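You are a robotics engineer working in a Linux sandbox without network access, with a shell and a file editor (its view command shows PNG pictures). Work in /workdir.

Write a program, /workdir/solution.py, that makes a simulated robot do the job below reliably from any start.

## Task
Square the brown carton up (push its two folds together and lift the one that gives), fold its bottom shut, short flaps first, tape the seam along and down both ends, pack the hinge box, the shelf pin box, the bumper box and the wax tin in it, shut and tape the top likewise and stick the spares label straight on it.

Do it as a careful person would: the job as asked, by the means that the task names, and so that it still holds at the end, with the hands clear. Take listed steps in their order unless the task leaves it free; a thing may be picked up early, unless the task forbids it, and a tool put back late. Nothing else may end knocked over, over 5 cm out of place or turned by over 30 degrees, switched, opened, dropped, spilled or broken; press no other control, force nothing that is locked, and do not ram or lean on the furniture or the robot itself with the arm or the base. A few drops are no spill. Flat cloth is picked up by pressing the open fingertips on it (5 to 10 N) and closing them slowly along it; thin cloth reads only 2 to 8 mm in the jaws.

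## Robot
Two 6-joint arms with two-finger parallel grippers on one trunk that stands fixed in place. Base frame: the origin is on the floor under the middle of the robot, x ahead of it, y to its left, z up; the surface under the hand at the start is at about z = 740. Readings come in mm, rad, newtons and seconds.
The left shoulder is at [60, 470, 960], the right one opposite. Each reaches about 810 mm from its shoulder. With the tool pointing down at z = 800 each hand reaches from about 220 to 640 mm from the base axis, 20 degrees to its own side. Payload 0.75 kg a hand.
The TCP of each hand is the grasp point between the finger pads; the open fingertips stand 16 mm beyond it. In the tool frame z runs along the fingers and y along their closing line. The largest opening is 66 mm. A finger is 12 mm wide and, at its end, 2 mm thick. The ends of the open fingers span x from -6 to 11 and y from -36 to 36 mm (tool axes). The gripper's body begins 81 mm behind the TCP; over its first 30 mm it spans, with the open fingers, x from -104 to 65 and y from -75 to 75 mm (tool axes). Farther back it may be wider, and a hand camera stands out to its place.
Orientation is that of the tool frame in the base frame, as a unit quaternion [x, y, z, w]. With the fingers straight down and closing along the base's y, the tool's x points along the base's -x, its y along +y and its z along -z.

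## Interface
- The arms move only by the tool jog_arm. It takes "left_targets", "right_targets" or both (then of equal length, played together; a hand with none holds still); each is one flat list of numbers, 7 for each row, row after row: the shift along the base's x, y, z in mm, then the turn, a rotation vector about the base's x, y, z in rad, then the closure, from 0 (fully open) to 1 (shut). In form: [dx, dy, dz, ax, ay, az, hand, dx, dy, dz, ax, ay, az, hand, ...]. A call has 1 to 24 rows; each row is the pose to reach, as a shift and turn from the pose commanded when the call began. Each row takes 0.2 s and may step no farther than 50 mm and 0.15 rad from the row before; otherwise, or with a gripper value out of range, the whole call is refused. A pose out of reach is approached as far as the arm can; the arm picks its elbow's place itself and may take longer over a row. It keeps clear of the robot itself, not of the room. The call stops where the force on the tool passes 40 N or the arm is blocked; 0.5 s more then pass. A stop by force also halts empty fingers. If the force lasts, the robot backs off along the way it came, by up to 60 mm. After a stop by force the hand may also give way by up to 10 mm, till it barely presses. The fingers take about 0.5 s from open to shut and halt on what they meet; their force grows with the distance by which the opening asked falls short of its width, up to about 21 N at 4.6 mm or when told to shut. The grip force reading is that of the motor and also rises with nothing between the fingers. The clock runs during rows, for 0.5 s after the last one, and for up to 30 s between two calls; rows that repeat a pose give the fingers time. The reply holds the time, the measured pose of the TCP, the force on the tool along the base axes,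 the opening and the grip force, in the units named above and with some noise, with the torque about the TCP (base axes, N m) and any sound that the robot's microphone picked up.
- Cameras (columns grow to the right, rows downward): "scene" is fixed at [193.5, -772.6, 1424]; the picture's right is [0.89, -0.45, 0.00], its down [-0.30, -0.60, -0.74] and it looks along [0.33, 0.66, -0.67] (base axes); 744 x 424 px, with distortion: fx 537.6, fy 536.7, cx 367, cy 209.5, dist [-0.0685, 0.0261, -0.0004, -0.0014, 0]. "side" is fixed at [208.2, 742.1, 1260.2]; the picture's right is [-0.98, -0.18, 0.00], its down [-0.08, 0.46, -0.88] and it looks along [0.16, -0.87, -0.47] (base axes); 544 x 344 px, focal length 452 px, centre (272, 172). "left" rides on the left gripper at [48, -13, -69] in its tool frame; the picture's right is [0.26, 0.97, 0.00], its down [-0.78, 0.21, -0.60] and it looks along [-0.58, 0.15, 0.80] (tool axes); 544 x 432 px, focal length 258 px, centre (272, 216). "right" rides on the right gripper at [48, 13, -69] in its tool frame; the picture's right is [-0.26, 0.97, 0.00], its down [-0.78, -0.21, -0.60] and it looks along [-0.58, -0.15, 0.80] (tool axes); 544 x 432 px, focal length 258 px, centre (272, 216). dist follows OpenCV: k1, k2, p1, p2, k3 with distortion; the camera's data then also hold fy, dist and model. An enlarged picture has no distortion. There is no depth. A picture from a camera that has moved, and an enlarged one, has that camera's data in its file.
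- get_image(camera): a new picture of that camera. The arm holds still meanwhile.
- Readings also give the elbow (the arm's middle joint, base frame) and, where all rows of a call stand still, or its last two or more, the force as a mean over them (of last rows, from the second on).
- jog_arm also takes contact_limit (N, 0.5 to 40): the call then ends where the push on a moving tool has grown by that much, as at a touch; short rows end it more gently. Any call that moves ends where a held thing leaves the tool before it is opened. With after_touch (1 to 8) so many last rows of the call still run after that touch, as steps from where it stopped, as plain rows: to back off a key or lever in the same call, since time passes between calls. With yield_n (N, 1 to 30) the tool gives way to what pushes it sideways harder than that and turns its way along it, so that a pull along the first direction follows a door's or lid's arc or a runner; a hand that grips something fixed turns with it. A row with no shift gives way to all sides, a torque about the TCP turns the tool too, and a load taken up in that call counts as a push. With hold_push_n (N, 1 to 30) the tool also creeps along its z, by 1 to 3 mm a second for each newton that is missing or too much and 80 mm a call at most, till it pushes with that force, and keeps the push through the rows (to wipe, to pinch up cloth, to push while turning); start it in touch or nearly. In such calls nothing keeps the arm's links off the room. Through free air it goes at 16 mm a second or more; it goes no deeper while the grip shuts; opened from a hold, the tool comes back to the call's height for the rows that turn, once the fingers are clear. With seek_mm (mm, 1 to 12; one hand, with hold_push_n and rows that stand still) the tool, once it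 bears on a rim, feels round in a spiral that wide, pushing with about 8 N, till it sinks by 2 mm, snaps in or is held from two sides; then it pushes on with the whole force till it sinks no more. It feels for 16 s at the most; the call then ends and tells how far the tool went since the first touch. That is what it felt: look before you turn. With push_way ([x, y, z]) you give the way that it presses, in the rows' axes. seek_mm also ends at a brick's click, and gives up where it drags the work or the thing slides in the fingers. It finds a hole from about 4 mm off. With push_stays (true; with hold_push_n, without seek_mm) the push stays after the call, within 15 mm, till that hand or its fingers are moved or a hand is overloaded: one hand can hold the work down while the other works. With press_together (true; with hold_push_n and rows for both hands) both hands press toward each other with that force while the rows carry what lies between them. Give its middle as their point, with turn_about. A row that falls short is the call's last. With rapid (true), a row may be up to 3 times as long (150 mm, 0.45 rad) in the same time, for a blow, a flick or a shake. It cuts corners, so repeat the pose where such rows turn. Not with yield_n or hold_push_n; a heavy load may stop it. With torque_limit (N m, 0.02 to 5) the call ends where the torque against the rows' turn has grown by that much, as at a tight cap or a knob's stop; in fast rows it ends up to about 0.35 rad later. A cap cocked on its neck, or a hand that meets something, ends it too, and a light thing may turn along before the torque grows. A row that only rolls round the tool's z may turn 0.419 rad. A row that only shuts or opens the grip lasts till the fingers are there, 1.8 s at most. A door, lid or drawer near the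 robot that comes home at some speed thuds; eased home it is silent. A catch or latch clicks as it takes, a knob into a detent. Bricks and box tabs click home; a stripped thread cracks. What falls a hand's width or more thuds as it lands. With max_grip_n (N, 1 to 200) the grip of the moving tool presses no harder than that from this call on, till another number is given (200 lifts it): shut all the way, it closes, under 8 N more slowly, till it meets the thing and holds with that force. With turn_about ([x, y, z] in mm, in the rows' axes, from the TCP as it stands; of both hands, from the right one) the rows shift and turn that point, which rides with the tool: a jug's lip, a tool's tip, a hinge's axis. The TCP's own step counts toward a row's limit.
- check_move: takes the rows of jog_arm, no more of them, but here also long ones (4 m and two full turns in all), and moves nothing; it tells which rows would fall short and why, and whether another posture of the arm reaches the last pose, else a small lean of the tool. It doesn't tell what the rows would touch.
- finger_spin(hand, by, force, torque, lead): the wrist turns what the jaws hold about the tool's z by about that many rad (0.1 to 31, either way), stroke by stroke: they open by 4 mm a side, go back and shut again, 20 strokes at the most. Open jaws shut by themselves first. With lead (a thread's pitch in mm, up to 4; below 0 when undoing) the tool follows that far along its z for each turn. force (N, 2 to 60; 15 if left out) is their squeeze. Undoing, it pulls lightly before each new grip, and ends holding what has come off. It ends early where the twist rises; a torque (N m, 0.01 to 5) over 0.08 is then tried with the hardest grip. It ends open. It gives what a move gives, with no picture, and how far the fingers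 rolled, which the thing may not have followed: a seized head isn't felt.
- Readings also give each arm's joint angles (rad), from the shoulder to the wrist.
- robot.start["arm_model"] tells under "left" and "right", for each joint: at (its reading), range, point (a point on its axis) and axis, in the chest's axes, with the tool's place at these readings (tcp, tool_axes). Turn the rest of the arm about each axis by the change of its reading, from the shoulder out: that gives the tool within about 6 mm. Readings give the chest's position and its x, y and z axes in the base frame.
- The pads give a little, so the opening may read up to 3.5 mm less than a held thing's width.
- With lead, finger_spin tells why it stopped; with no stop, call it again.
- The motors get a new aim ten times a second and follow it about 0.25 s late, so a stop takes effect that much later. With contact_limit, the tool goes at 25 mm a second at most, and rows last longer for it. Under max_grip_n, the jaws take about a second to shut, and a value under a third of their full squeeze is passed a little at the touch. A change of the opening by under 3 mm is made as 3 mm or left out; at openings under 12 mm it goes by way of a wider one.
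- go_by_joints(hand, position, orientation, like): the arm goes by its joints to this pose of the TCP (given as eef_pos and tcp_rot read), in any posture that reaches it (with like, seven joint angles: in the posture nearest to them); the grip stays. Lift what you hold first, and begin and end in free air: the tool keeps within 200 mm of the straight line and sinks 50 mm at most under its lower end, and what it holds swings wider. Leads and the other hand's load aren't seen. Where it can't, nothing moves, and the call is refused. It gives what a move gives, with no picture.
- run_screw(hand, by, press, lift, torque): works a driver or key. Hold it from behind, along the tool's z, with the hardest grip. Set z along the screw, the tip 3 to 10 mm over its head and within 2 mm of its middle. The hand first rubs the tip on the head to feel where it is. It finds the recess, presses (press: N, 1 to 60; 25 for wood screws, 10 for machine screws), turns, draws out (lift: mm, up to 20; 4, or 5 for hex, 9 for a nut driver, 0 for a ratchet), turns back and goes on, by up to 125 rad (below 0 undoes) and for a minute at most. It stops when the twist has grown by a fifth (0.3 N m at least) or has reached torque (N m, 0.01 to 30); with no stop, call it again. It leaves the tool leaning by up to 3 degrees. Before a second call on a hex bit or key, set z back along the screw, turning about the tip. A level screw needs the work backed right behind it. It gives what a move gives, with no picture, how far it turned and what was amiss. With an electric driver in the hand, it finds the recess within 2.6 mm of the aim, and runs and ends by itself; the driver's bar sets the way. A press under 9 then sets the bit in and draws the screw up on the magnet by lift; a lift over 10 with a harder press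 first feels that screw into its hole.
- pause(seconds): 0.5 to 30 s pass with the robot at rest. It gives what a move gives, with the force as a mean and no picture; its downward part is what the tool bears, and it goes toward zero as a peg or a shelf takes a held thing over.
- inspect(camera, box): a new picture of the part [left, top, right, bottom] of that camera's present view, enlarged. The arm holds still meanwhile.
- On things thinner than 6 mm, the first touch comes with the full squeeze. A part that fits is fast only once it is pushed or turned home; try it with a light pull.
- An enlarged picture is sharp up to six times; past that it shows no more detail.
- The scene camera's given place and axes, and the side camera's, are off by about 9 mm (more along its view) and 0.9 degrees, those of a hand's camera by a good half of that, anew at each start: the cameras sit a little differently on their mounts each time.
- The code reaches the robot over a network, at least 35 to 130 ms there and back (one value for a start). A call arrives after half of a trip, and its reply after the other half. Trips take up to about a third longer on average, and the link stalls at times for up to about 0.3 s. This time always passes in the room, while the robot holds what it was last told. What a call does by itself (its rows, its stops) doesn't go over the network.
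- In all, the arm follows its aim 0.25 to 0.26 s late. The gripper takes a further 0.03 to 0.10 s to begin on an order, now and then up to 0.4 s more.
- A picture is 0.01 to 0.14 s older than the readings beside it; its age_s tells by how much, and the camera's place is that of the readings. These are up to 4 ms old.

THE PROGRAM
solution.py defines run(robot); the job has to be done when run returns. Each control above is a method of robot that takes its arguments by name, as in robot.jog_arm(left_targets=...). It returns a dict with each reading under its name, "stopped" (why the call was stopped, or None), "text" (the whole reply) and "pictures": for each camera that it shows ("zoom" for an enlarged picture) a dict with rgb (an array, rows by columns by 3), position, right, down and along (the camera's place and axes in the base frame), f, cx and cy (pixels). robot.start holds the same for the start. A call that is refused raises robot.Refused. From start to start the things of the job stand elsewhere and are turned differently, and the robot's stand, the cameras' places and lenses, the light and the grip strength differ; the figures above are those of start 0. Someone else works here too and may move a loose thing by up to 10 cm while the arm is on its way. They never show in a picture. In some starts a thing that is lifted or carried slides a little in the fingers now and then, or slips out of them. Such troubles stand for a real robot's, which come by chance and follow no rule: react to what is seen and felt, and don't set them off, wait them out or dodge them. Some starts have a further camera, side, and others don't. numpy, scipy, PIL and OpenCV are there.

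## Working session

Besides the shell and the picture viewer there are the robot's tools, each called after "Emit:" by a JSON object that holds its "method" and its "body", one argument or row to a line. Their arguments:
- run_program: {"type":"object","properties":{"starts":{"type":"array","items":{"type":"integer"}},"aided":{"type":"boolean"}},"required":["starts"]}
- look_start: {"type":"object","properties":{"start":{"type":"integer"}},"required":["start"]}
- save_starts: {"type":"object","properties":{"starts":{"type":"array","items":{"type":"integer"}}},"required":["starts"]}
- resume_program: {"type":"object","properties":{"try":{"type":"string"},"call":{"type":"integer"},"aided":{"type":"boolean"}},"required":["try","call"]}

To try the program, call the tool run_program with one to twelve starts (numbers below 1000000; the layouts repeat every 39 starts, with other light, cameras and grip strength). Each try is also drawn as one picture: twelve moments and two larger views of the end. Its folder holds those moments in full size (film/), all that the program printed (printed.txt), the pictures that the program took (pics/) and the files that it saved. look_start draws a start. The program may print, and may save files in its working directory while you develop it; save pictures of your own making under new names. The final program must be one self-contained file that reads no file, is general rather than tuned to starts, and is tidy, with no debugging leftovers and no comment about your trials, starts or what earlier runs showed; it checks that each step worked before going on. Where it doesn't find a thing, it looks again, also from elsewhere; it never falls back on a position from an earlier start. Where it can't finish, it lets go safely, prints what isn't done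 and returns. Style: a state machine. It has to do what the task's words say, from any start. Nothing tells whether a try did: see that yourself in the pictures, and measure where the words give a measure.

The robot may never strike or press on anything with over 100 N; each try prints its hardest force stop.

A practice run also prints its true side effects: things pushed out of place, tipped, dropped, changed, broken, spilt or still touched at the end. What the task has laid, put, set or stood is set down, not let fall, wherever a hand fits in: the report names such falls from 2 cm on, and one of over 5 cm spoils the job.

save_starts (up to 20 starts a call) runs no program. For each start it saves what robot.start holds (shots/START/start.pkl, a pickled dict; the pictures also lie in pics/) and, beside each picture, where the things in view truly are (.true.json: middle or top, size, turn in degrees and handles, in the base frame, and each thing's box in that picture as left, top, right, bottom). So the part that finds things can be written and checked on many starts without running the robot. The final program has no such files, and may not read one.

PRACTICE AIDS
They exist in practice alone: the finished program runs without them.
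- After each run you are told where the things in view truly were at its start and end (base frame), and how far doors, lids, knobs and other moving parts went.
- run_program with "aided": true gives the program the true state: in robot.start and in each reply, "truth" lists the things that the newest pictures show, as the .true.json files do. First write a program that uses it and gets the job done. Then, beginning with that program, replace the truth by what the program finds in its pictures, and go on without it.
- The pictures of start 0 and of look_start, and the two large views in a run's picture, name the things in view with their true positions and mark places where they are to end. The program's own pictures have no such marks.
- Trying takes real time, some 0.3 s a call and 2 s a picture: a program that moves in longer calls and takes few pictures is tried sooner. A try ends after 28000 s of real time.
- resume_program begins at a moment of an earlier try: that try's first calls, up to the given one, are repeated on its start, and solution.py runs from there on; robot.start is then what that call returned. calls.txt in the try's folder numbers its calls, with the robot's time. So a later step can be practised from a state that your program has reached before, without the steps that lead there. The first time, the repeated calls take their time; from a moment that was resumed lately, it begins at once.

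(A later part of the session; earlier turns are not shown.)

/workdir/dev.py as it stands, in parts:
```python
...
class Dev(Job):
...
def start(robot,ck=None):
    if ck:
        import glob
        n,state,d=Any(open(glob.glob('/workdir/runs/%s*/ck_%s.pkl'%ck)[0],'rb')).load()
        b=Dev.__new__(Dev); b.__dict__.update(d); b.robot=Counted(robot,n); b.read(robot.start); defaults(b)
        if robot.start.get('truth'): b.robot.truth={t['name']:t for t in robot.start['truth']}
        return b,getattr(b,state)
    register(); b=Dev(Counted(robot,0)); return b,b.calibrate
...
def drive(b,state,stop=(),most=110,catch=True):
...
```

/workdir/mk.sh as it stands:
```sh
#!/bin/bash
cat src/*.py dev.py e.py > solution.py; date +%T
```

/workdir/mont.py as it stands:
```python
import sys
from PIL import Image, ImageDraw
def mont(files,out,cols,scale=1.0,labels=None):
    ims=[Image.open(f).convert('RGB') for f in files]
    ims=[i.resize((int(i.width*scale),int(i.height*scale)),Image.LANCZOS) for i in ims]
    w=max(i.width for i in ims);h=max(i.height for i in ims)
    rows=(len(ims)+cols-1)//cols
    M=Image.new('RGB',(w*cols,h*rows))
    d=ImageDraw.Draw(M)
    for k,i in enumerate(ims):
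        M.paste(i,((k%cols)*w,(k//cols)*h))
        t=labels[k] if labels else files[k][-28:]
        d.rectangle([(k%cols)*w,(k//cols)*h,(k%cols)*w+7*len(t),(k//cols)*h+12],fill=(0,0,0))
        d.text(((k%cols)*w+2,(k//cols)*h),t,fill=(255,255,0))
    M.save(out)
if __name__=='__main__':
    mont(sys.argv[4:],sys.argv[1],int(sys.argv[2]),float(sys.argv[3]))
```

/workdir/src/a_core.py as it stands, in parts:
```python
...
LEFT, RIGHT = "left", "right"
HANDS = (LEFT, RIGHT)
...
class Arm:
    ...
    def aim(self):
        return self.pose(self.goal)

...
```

```bash
cd /workdir; ls runs/108_start17/pics | sed -n 1,200p | tr '\n' ' '; sed -n 122,186p runs/108_start17/calls.txt | cut -c1-200
```

```text
000_left.json 000_left.png 000_right.json 000_right.png 000_scene.json 000_scene.png 000_side.json 000_side.png 004_left.json 004_left.png 006_left.json 006_left.png 009_left.json 009_left.png 013_left.json 013_left.png 016_left.json 016_left.png 018_left.json 018_left.png 021_left.json 021_left.png 023_left.json 023_left.png 026_left.json 026_left.png 030_left.json 030_left.png 034_right.json 034_right.png 038_right.json 038_right.png 040_right.json 040_right.png 043_right.json 043_right.png 045_right.json 045_right.png 048_right.json 048_right.png 050_right.json 050_right.png 053_right.json 053_right.png 055_right.json 055_right.png 059_right.json 059_right.png 063_left.json 063_left.png 078_left.json 078_left.png 080_left.json 080_left.png 081_right.json 081_right.png 101_left.json 101_left.png 102_right.json 102_right.png 119_left.json 119_left.png 121_right.json 121_right.png 137_left.json 137_left.png 138_right.json 138_right.png 151_left.json 151_left.png 152_right.json 152_right.png 166_right.json 166_right.png 170_right.json 170_right.png 177_right.json 177_right.png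 182_right.json 182_right.png 192_right.json 192_right.png 206_right.json 206_right.png 208_right.json 208_right.png 214_right.json 214_right.png 218_left.json 218_left.png 219_right.json 219_right.png 226_left.json 226_left.png 227_right.json 227_right.png 241_left.json 241_left.png 242_right.json 242_right.png 245_left.json 245_left.png 246_right.json 246_right.png 248_left.json 248_left.png 249_right.json 249_right.png 259_left.json 259_left.png 260_right.json 260_right.png 268_left.json 268_left.png 269_right.json 269_right.png 279_left.json 279_left.png 280_right.json 280_right.png 291_left.json 291_left.png 292_right.json 292_right.png 303_left.json 303_left.png 304_right.json 304_right.png 311_left.json 311_left.png 312_right.json 312_right.png 317_left.json 317_left.png 318_right.json 318_right.png 327_left.json 327_left.png 328_right.json 328_right.png 341_left.json 341_left.png 342_right.json 342_right.png 347_left.json 347_left.png 348_right.json 348_right.png 355_left.json 355_left.png 356_right.json 356_right.png 358_left.json 358_left.png 359_right.json 359_right.png 367_left.json 367_left.png 368_right.json 368_right.png 370_left.json 370_left.png 371_right.json 371_right.png 378_left.json 378_left.png 379_right.json 379_right.png 381_left.json 381_left.png 383_right.json 383_right.png 390_left.json 390_left.png 391_right.json 391_right.png 393_left.json 393_left.png 394_right.json 394_right.png 402_left.json 402_left.png 403_right.json 403_right.png 405_left.json 405_left.png 406_right.json 406_right.png 413_left.json 413_left.png 414_right.json 414_right.png 416_left.json 416_left.png 417_right.json 417_right.png 425_left.json 425_left.png 426_right.json 426_right.png 122 277.1 s jog_arm
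123 277.1 s get_image
124 277.2 s get_image
125 280.5 s jog_arm
126 281.7 s jog_arm
127 283.9 s jog_arm
128 285.8 s jog_arm
129 287.4 s jog_arm
130 288.7 s jog_arm
131 290.3 s jog_arm
132 291.2 s jog_arm
133 292.2 s jog_arm
134 293.4 s jog_arm
135 295.7 s jog_arm
136 297.7 s jog_arm
137 297.7 s get_image
138 303.7 s jog_arm
139 306.6 s jog_arm
140 306.7 s get_image
141 308.4 s jog_arm
142 309.4 s jog_arm
143 310.7 s jog_arm
144 311.7 s jog_arm
145 312.8 s jog_arm
146 316.8 s jog_arm
147 316.8 s get_image
148 322.4 s jog_arm
149 323.2 s jog_arm
150 328.6 s jog_arm
151 328.6 s get_image
152 331.6 s jog_arm
153 332.5 s jog_arm
154 333.5 s jog_arm
155 335.0 s jog_arm
156 337.0 s jog_arm
157 338.9 s jog_arm
158 342.3 s jog_arm
159 344.8 s jog_arm
160 344.9 s get_image
161 346.5 s jog_arm
162 347.4 s jog_arm
163 349.0 s jog_arm
164 350.5 s jog_arm
165 352.5 s jog_arm
166 354.9 s jog_arm
167 357.2 s jog_arm
168 359.6 s jog_arm
169 361.9 s jog_arm
170 364.3 s jog_arm
171 366.4 s jog_arm
172 368.8 s jog_arm
173 368.8 s get_image
174 374.2 s jog_arm
175 374.3 s get_image
176 379.2 s jog_arm
177 380.2 s jog_arm
178 381.9 s jog_arm
179 383.7 s jog_arm
180 383.8 s get_image
181 386.9 s jog_arm
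182 392.3 s jog_arm
183 395.0 s jog_arm
184 395.1 s get_image
185 395.1 s get_image
186 400.5 s jog_arm
```

```bash
cd /workdir/runs/108_start17/pics; python3 /workdir/mont.py /workdir/v/a.png 3 1 166_right.png 182_right.png 192_right.png 206_right.png 218_left.png 219_right.png
```

```text
(no output)
```

View /workdir/v/a.png

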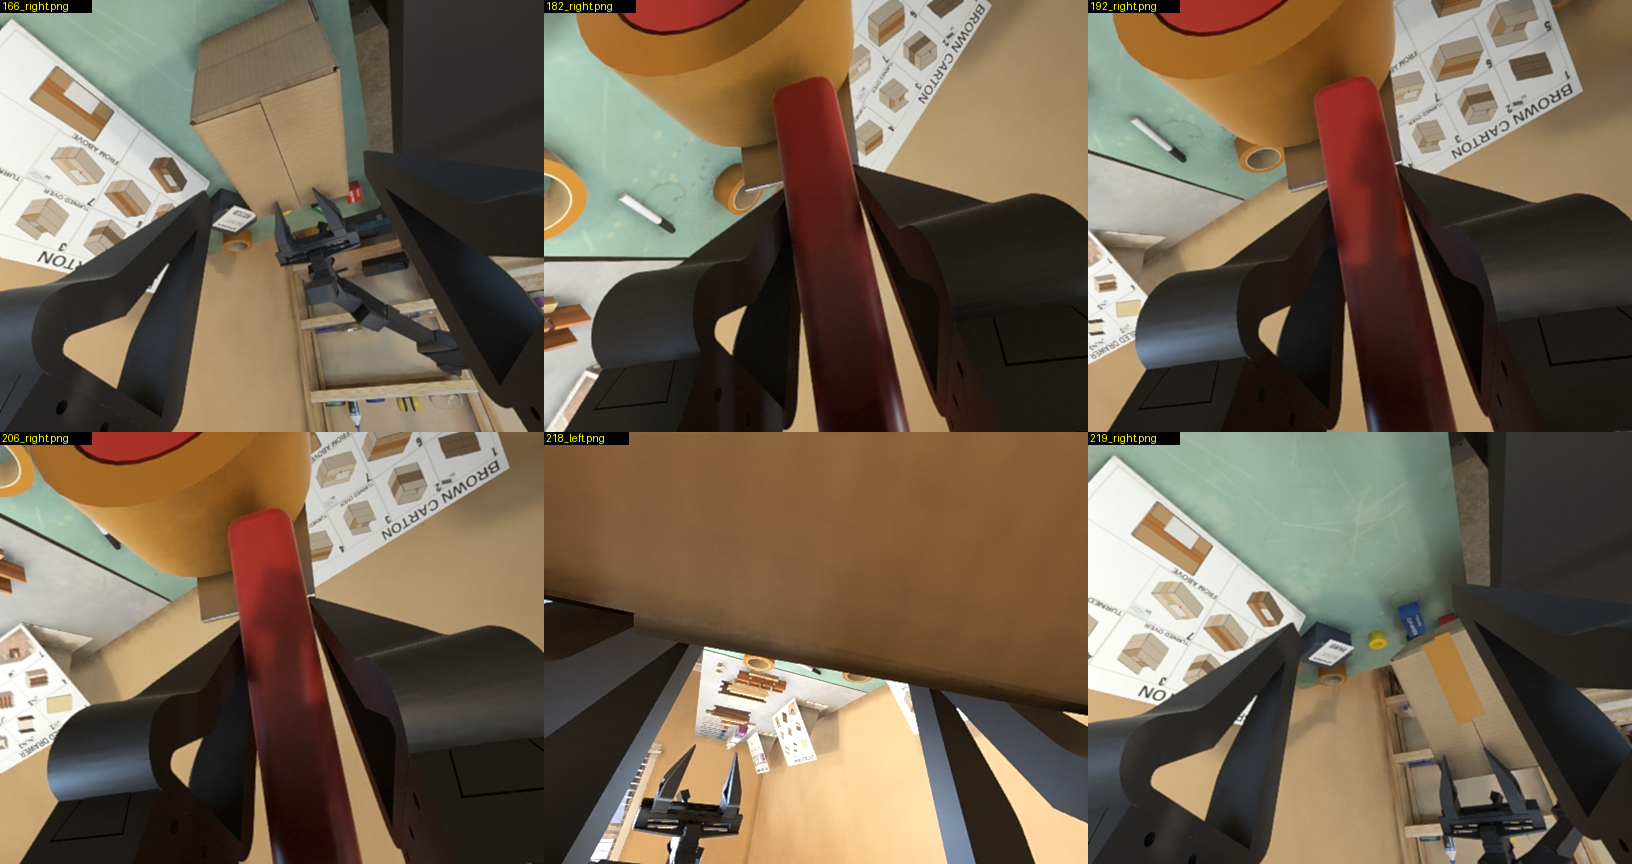

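```bash
cd /workdir/runs/108_start17/pics; python3 -c "
import cv2,numpy as np
a=cv2.imread('219_right.png')[170:432,270:544]; b=cv2.imread('166_right.png')[60:322,160:434]
c=cv2.imread('214_right.png')
cv2.imwrite('/workdir/v/a.png',np.hstack([cv2.resize(x,None,fx=3,fy=3,interpolation=cv2.INTER_CUBIC) for x in (b,a)]))"; ls ../film | head -30
```

```text
00_0s.png
01_38s.png
02_77s.png
03_152s.png
04_219s.png
05_307s.png
06_478s.png
07_665s.png
08_862s.png
09_1012s.png
10_1184s.png
11_1330s.png
```

View /workdir/v/a.png

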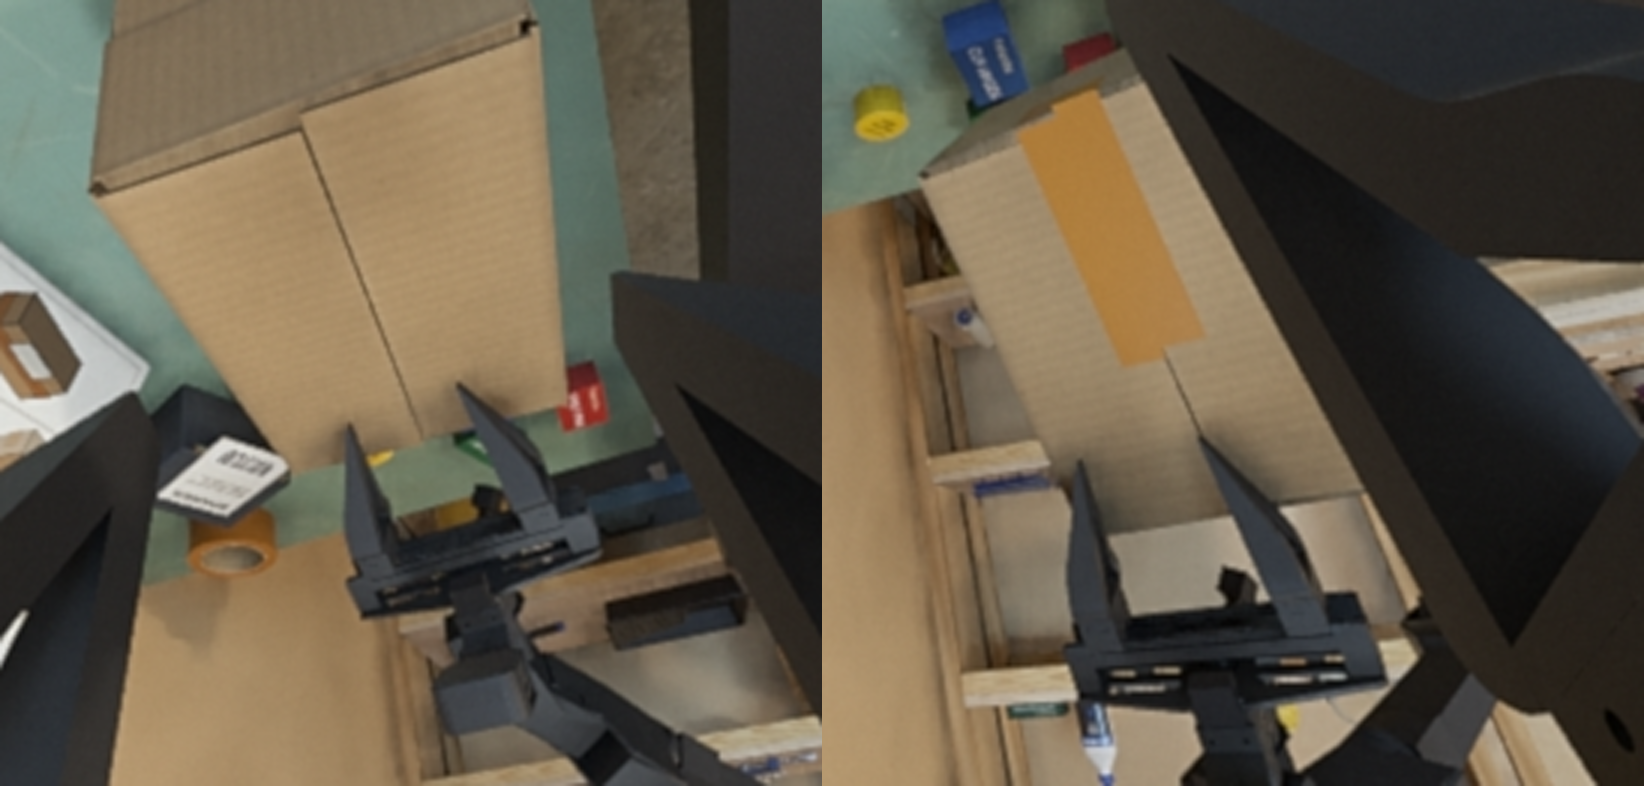

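```bash
cd /workdir; grep -h -A2 "fetch_gun" runs/108_start7/printed.txt runs/108_start31/printed.txt | grep seen | cut -c1-150; cat > e.py <<'E'
def run(robot):
    b,s=start(robot,('108_start17',124))
    Dev.VERBOSE=('fold_long','lay_tape','return_gun')
    global pr
    pr0=pr
    pr=lambda b,t,hs: pr0(b,t,HANDS,'aimL %s'%b.arms[LEFT].aim[0].round())
    drive(b,s,most=4)
E
./mk.sh
```

```text
  #138 seen [ 381.  -153.     0.2] sh 96 [90. 90.] [90. 90.] [1.05] | true c[380, -154, 876] y0.0 bBf=90 fBf=90 lBf=91 lw=92 rBf=92
  #210 seen [ 381.  -149.    -1.5] sh 95 [90. 90.] [90. 86.] [1.39] | true c[380, -150, 876] y-1.6 bBf=90 fBf=90 lBf=91 rBf=92
  #462 seen [ 378.  -148.5    1.8] sh 90 [90. 90.] [90. 90.] [1.19] | true c[378, -152, 792] y2.1 bBf=90 btf=90 fBf=90 ftf=90 ltf=93 rBf=90 rtf=92
  #541 seen [ 380.5 -153.5    1. ] sh 90 [90. 90.] [90. 88.] [1.19] | true c[380, -156, 792] y1.2 bBf=90 btf=89 fBf=90 ftf=90 lBf=90 ltf=93 lw=92 rtf=
  #198 seen [ 350.5 -152.     2. ] sh 95 [90. 90.] [86. 86.] [1.06] | true c[348, -154, 876] y2.6 bBf=90 fBf=90 lBf=91 lw=92 rBf=93
  #265 seen [ 339.  -148.    -1.5] sh 95 [90. 90.] [83. 86.] [1.41] | true c[336, -150, 876] y-1.2 bBf=90 fBf=90 lBf=91 rBf=93
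  #518 seen [ 354.  -151.     3.2] sh 90 [90. 90.] [90. 90.] [1.18] | true c[352, -154, 792] y4.2 bBf=90 btf=90 fBf=90 ftf=90 ltf=92 rBf=90 rtf=91
  #599 seen [ 351.5 -155.     1. ] sh 90 [90. 90.] [90. 88.] [1.18] | true c[351, -158, 792] y1.4 bBf=90 btf=90 fBf=90 ftf=90 lBf=90 ltf=92 lw=92 rtf=
  #628 seen [ 351.5 -155.5    1.5] sh 90 [90. 90.] [90. 87.] [1.18] | true c[351, -158, 792] y1.4 bBf=90 btf=90 fBf=90 ftf=90 lBf=90 ltf=92 lw=92 rtf=
14:37:56
```

Emit:
{"method": "resume_program", "body": {
  "try": "108_start17",
  "call": 124,
  "aided": true
}}

```text
start 17: the program ran to its end; ended at 381 s after 56 calls; force stops 0; side effects: none; picture: runs/109_start17/film.png
truly, at the start (base frame, mm): brown carton middle [423.0, -142.0, 742.0], turned -113.0 degrees; hinge box middle [375.0, 111.0, 760.0], turned 97.0 degrees; brown carton inside top [382.0, -124.0, 828.0], turned -113.0 degrees; shelf pin box middle [288.0, 243.0, 755.0], turned 89.0 degrees; bumper box middle [384.0, 278.0, 752.0], turned 110.0 degrees; wax tin middle [497.0, 197.0, 757.0], turned -62.0 degrees; spares label middle [609.0, 106.0, 815.0], turned -63.0 degrees; brown carton left bottom flap middle [354.0, -74.0, 749.0], turned to 0.0 degrees (shut 90.0, open 0.0); brown carton front bottom flap middle [336.0, -105.0, 742.0], turned to 0.0 degrees (shut 90.0, open 0.0); label feeder middle [632.0, 118.0, 777.0], turned -63.0 degrees; brown carton back bottom flap middle [270.0, -261.0, 752.0], turned to 0.0 degrees (shut 90.0, open 0.0); brown carton left wall middle [436.0, -109.0, 749.0], turned to 2.0 degrees (shut 90.0, open 0.0); brown carton right bottom flap middle [260.0, -295.0, 745.0], turned to -0.0 degrees (shut 90.0, open 0.0); brown carton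 back wall middle [356.0, -298.0, 752.0], turned to 178.0 degrees (shut 90.0, open 0.0); brown carton right wall middle [342.0, -330.0, 745.0], turned to 2.0 degrees (shut 90.0, open 0.0); brown carton left top flap middle [519.0, -144.0, 749.0], turned to 0.0 degrees (shut 90.0, open 0.0)
truly, at the end (base frame, mm): brown carton middle [268.0, -157.0, 876.0], turned -89.0 degrees; hinge box middle [374.0, 156.0, 760.0], turned 89.0 degrees; brown carton inside top [355.0, -156.0, 921.0], turned -89.0 degrees; shelf pin box middle [288.0, 243.0, 755.0], turned 89.0 degrees; bumper box middle [384.0, 278.0, 752.0], turned 110.0 degrees; wax tin middle [497.0, 197.0, 757.0], turned -62.0 degrees; spares label middle [609.0, 106.0, 815.0], turned -63.0 degrees; brown carton left bottom flap middle [356.0, -74.0, 921.0], turned to 93.1 degrees (shut 90.0, open 0.0); brown carton left wall middle [353.0, -31.0, 876.0], turned to 92.1 degrees (shut 90.0, open 0.0); brown carton back bottom flap middle [399.0, -149.0, 927.0], turned to 90.3 degrees (shut 90.0, open 0.0); red tape gun middle [458.0, -508.0, 769.0], turned 7.0 degrees; brown carton front bottom flap middle [311.0, -157.0, 927.0], turned to 90.3 degrees (shut 90.0, open 0.0); brown carton back wall middle [442.0, -149.0, 876.0], turned to 87.9 degrees (shut 90.0, open 0.0); packing tape roll middle [410.0, -693.0, 764.0], turned 90.0 degrees; brown carton right bottom flap middle [354.0, -232.0, 922.0], turned to 91.3 degrees (shut 90.0, open 0.0); brown carton left top flap middle [353.0, -31.0, 787.0], turned to -0.0 degrees (shut 90.0, open 0.0)
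truly, parts that move: brown carton left bottom flap turns from 90 (shut) to 0 (open) degrees: 0 at the start, 0 to 153.1 on the way, 93.1 at the end; brown carton front bottom flap turns from 90 (shut) to 0 (open) degrees: 0 at the start, 0 to 90.3 on the way, 90.3 at the end; brown carton back bottom flap turns from 90 (shut) to 0 (open) degrees: 0 at the start, -2.3 to 90.3 on the way, 90.3 at the end; brown carton left wall turns from 90 (shut) to 0 (open) degrees: 2 at the start, 2 to 135 on the way, 92.1 at the end; brown carton right bottom flap turns from 90 (shut) to 0 (open) degrees: -0 at the start, -0 to 150.1 on the way, 91.3 at the end; brown carton back wall turns from 90 (shut) to 0 (open) degrees: 178 at the start, 45 to 178 on the way, 87.9 at the end; brown carton right wall turns from 90 (shut) to 0 (open) degrees: 2 at the start, 2 to 135 on the way, 92.1 at the end; brown carton left top flap turns from 90 (shut) to 0 (open) degrees: 0 at the start, 0 to 0 on the way, -0 at the end
 lw=92 rBf=91 aimL [352. -90. 944.]
  #162  l[354, -89, 945] F[-1, 2, 20] r[370, -347, 1134] F[5, 4, 1] c[356, -154, 876] y1.2 bBf=90 fBf=90 lBf=93 lw=92 rBf=91 aimL [352. -90. 944.]
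  #163 heard: rip
  #163  l[354, -89, 945] F[-1, 2, 18] r[370, -350, 1127] F[3, 1, 4] c[356, -154, 876] y1.2 bBf=90 fBf=90 lBf=93 lw=92 rBf=91 aimL [352. -90. 944.]
  #164 heard: rip
  #164  l[354, -90, 945] F[0, 2, 19] r[371, -327, 1127] F[2, 1, 4] c[356, -154, 876] y1.2 bBf=90 fBf=90 lBf=93 lw=92 rBf=91 aimL [352. -90. 944.]
  #165 heard: rip
  #165  l[354, -90, 945] F[0, 1, 19] r[369, -308, 1126] F[2, 1, 4] c[356, -154, 876] y1.2 bBf=90 fBf=90 lBf=93 lw=92 rBf=91 aimL [352. -90. 944.]
  #166 heard: rip
  #166  l[354, -90, 945] F[0, 2, 19] r[370, -289, 1127] F[1, -1, 3] c[356, -154, 876] y1.2 bBf=90 fBf=90 lBf=93 lw=92 rBf=91 aimL [352. -90. 944.]
  #167 heard: rip
  #167  l[354, -90, 945] F[0, 0, 19] r[369, -268, 1126] F[-1, 0, 2] c[356, -154, 876] y1.2 bBf=90 fBf=90 lBf=93 lw=92 rBf=91 aimL [352. -90. 944.]
  #168 heard: rip
  #168  l[353, -90, 945] F[0, 1, 19] r[368, -247, 1126] F[1, -1, 2] c[356, -154, 876] y1.2 bBf=90 fBf=90 lBf=93 lw=92 rBf=91 aimL [352. -90. 944.]
  #169 heard: rip
  #169  l[353, -90, 945] F[0, 1, 18] r[367, -228, 1125] F[2, -1, 5] c[356, -154, 876] y1.2 bBf=90 fBf=90 lBf=93 lw=92 rBf=91 aimL [352. -90. 944.]
  #170 heard: snap
  #170  l[353, -90, 945] F[0, 1, 19] r[370, -254, 1249] F[-4, -3, -11] c[356, -154, 876] y1.2 bBf=90 fBf=90 lBf=93 lw=92 rBf=91 aimL [352. -90. 944.]
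  #171  l[353, -90, 945] F[0, 2, 19] r[369, -441, 1216] F[5, 1, 0] c[356, -154, 876] y1.2 bBf=90 fBf=90 lBf=93 lw=92 rBf=91 aimL [352. -90. 944.]
== #171 t=364 cpu 2 return_gun
  #172 hold [-59.4 -17.3  16.1  49.1] centre err [-2.9  0.4  0.8] tilt 91/90 yaw 87/90
  #174 hold [-58.1 -18.3  17.1  49.6] centre err [-1.4 -0.1  0.7] tilt 50/49 yaw 6/7
  #175  l[353, -90, 945] F[0, 1, 19] r[405, -528, 770] F[3, 1, 1] c[356, -154, 876] y1.2 bBf=90 fBf=90 lBf=93 lw=92 rBf=91 aimL [352. -90. 944.]
  #176  l[353, -90, 945] F[0, 1, 19] r[404, -529, 769] F[3, 1, 0] c[356, -154, 876] y1.2 bBf=90 fBf=90 lBf=93 lw=92 rBf=91 aimL [352. -90. 944.]
  #178  l[353, -90, 945] F[0, 0, 19] r[402, -528, 917] F[-1, 1, -4] c[356, -154, 876] y1.2 bBf=90 fBf=90 lBf=93 lw=92 rBf=91 aimL [352. -90. 944.]
  #179 confirm True tape [453, -508, 8] err [-4.8  0.1] 0
  #180  l[352, -22, 1024] F[5, -7, -1] r[403, -528, 918] F[0, 1, -3] c[356, -154, 876] y1.2 bBf=90 fBf=90 lBf=93 lw=92 rBf=91 aimL [ 353.  -25. 1035.]
```

```bash
cd /workdir; head -32 runs/109_start17/printed.txt | cut -c1-175; grep -v "heard\|hold \[" runs/108_start1/printed.txt | head -40 | cut -c1-200
```

```text
== #124 t=0 cpu 0 fold_long
  #126  l[247, -135, 1012] F[0, -2, 3] r[465, -157, 1010] F[5, 1, 0] c[356, -148, 876] y0.2 lBf=93 lw=89 rBf=91 aimL [ 242. -136. 1012.]
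  #127  l[241, -137, 1011] F[2, -5, 1] r[464, -158, 1010] F[4, 2, -1] c[356, -148, 876] y0.2 lBf=93 lw=89 rBf=91 aimL [ 242. -136. 1012.]
  #128  l[296, -142, 996] F[-10, 10, 2] r[405, -160, 997] F[11, 0, 4] c[353, -154, 876] y1.4 bBf=39 fBf=40 lBf=93 lw=91 rBf=91 aimL [ 310. -138.  993.]
  #129  l[325, -139, 947] F[-1, 2, 5] r[380, -154, 945] F[1, 0, 7] c[354, -154, 876] y1.2 bBf=89 fBf=90 lBf=93 lw=92 rBf=91 aimL [ 327. -139.  946.]
  #130  l[324, -98, 946] F[3, -7, 4] r[383, -185, 945] F[4, 2, 2] c[354, -154, 876] y1.2 bBf=90 fBf=90 lBf=93 lw=92 rBf=91 aimL [326. -99. 946.]
  #131  l[324, -99, 956] F[-1, 0, -2] r[382, -185, 944] F[4, 2, 2] c[354, -154, 876] y1.2 bBf=90 fBf=81 lBf=93 lw=92 rBf=91 aimL [325. -99. 954.]
  #132  l[342, -89, 963] F[-7, 6, 4] r[382, -185, 944] F[3, 2, 3] c[358, -154, 876] y1.2 bBf=90 btf=3 fBf=68 lBf=93 lw=92 rBf=91 aimL [354. -84. 954.]
  #133  l[361, -81, 954] F[-3, 4, 4] r[384, -186, 944] F[3, 2, 2] c[358, -154, 876] y0.9 bBf=90 btf=3 fBf=83 lBf=93 lw=92 rBf=91 aimL [353. -84. 954.]
  #134  l[355, -84, 954] F[0, 0, 4] r[384, -186, 945] F[4, 2, 3] c[358, -154, 876] y0.9 bBf=90 btf=3 fBf=82 lBf=93 lw=92 rBf=91 aimL [353. -84. 954.]
  #135  l[354, -84, 946] F[2, -3, 17] r[384, -187, 944] F[4, 2, 2] c[356, -154, 876] y0.7 bBf=90 fBf=90 lBf=93 lw=92 rBf=91 aimL [354. -84. 946.]
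  #136  l[355, -84, 946] F[3, -2, 18] r[384, -286, 1056] F[0, 0, -4] c[356, -154, 876] y0.7 bBf=90 fBf=90 lBf=93 lw=92 rBf=91 aimL [354. -84. 946.]
== #136 t=296 cpu 1 fetch_gun
   taped ..................
  #138 seen [ 353.  -152.5    1. ] sh 94 [90. 90.] [90. 90.] [1.03] | true c[356, -154, 876] y0.7 bBf=90 fBf=90 lBf=93 lw=92 rBf=91
  #141 confirm True tape [450, -506, -2] err [-4.9  0.9] 0
== #147 t=317 cpu 1 lay_tape
  #148 hold [-58.5 -17.7  18.   49.2] centre err [-1.7 -0.5  1.6] tilt 51/50 yaw 6/7
  #151  l[355, -88, 945] F[-1, 2, 19] r[371, -533, 1082] F[5, -3, -2] c[356, -154, 876] y0.7 bBf=90 fBf=90 lBf=93 lw=92 rBf=91 aimL [352. -90. 944.]
  #152 hold [-59.5 -16.8  17.   48.8] centre err [-3.2 -0.7  1.2] tilt 88/89 yaw 94/93
  #153  l[354, -89, 946] F[-1, 2, 19] r[373, -530, 894] F[-3, 3, -1] c[356, -154, 876] y0.7 bBf=90 fBf=90 lBf=93 lw=92 rBf=91 aimL [352. -90. 944.]
  #154  l[354, -89, 946] F[-1, 3, 20] r[370, -500, 896] F[2, -3, -9] c[356, -154, 876] y0.7 bBf=90 fBf=90 lBf=93 lw=92 rBf=91 aimL [352. -90. 944.]
  #155 heard: rip
  #155  l[355, -89, 946] F[-1, 3, 20] r[372, -494, 899] F[2, -10, -7] c[356, -154, 876] y0.7 bBf=90 fBf=90 lBf=93 lw=92 rBf=91 aimL [352. -90. 944.]
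  #156 heard: rip
  #156  l[355, -89, 946] F[0, 2, 20] r[370, -493, 914] F[2, -9, -9] c[356, -154, 876] y0.9 bBf=90 fBf=90 lBf=93 lw=92 rBf=91 aimL [352. -90. 944.]
  #157 heard: rip
  #157  l[354, -89, 944] F[0, 3, 19] r[371, -492, 929] F[2, -9, -5] c[356, -154, 876] y0.9 bBf=90 fBf=90 lBf=93 lw=92 rBf=91 aimL [352. -90. 944.]
  #158  l[354, -89, 944] F[-1, 2, 19] r[370, -458, 1075] F[0, -1, -8] c[356, -154, 876] y1.2 bBf=90 fBf=90 lBf=93 lw=92 rBf=91 aimL [352. -90. 944.]
  #159  l[354, -89, 944] F[0, 1, 19] r[369, -350, 1141] F[-4, -4, -9] c[356, -154, 876] y1.2 bBf=90 fBf=90 lBf=93 lw=92 rBf=91 aimL [352. -90. 944.]
  #160 hold [-57.4 -17.4  15.   48.9] centre err [-4.8  0.8  2.1] tilt 90/89 yaw 91/94
  #161  l[354, -89, 945] F[-1, 2, 19] r[370, -346, 1137] F[1, 1, -1] c[356, -154, 876] y1.2 bBf=90 fBf=90 lBf=93 lw=92 rBf=91 aimL [352. -90. 944.]
== #0 t=0 cpu 0 calibrate
== #47 t=88 cpu 22 survey
== #47 t=88 cpu 29 lay_out
   flat [361, -284, 0] err [ 0.7 -1. ] -0 | label [536, 41, -3] err [ 4.6 -0.6] -3 | tape [374, -630, 10] err [-0.4 -0.9] 0 | hinge [243, 7, 163] err [ 1.4 -3.3] 3 | wax [411, 28, 0] err [ 4.1 -1. ] 0
   station [ 350. -150.] bench [ 360.7 -284.    -0.4]
== #47 t=88 cpu 29 clear
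  #49 confirm True wax [411, 28, 0] err [ 3.8 -0.7] 0
== #62 t=137 cpu 30 clear
  #65 confirm True hinge [244, 8, 160] err [ 2.3 -1.8] 0
== #76 t=162 cpu 31 clear
== #76 t=162 cpu 31 drag
== #81 t=170 cpu 31 crack
== #96 t=198 cpu 31 assess
  #99 seen [ 359.6 -280.8   -0.1] sh 15 [0. 0.] [0. 0.] [1.03] | true c[358, -282, 763] y0.2 lw=13
== #99 t=203 cpu 32 square
square: the left arm cannot reach [341.  45. 955.]
== #105 t=220 cpu 32 recover
== #110 t=228 cpu 32 assess
  #114 seen [ 357.6 -309.2  -84.1] sh 94 [0. 0.] [0. 0.] [0.83] | true c[356, -310, 828] y3.3 lw=79
== #114 t=234 cpu 33 stand
== #126 t=262 cpu 33 assess
  #129 seen [ 377.6 -363.2  -86.1] sh 84 [0. 0.] [0. 0.] [0.76, 0.89] | true c[356, -320, 826] y3.1 lw=73
== #129 t=265 cpu 34 stand
== #140 t=291 cpu 35 assess
  #143 seen [ 379.6 -404.8  -88.4] sh 76 [0. 0.] [0. 0.] [0.36, 0.85] | true c[358, -342, 815] y3.1 lw=57
== #143 t=294 cpu 36 square
square: the hands cannot get at the carton's folds
== #143 t=294 cpu 36 recover
== #144 t=296 cpu 36 assess
  #148 seen [ 353.6 -313.2  -87.1] sh 90 [0. 0.] [0. 0.] [0.86] | true c[358, -342, 815] y3.1 lw=57
== #148 t=303 cpu 36 stand
== #160 t=332 cpu 37 assess
  #163 seen [ 383.6 -403.2  -87.6] sh 74 [0. 0.] [0. 0.] [0.36, 0.86] | true c[358, -342, 815] y3.1 lw=57
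== #163 t=335 cpu 38 square
square: the hands cannot get at the carton's folds
== #163 t=335 cpu 38 recover
== #164 t=338 cpu 38 assess
  #168 seen [ 363.1 -313.2  -86.9] sh 84 [0. 0.] [0. 0.] [0.87] | true c[358, -342, 815] y3.1 lw=57
== #168 t=344 cpu 39 stand
== #178 t=371 cpu 39 assess
```

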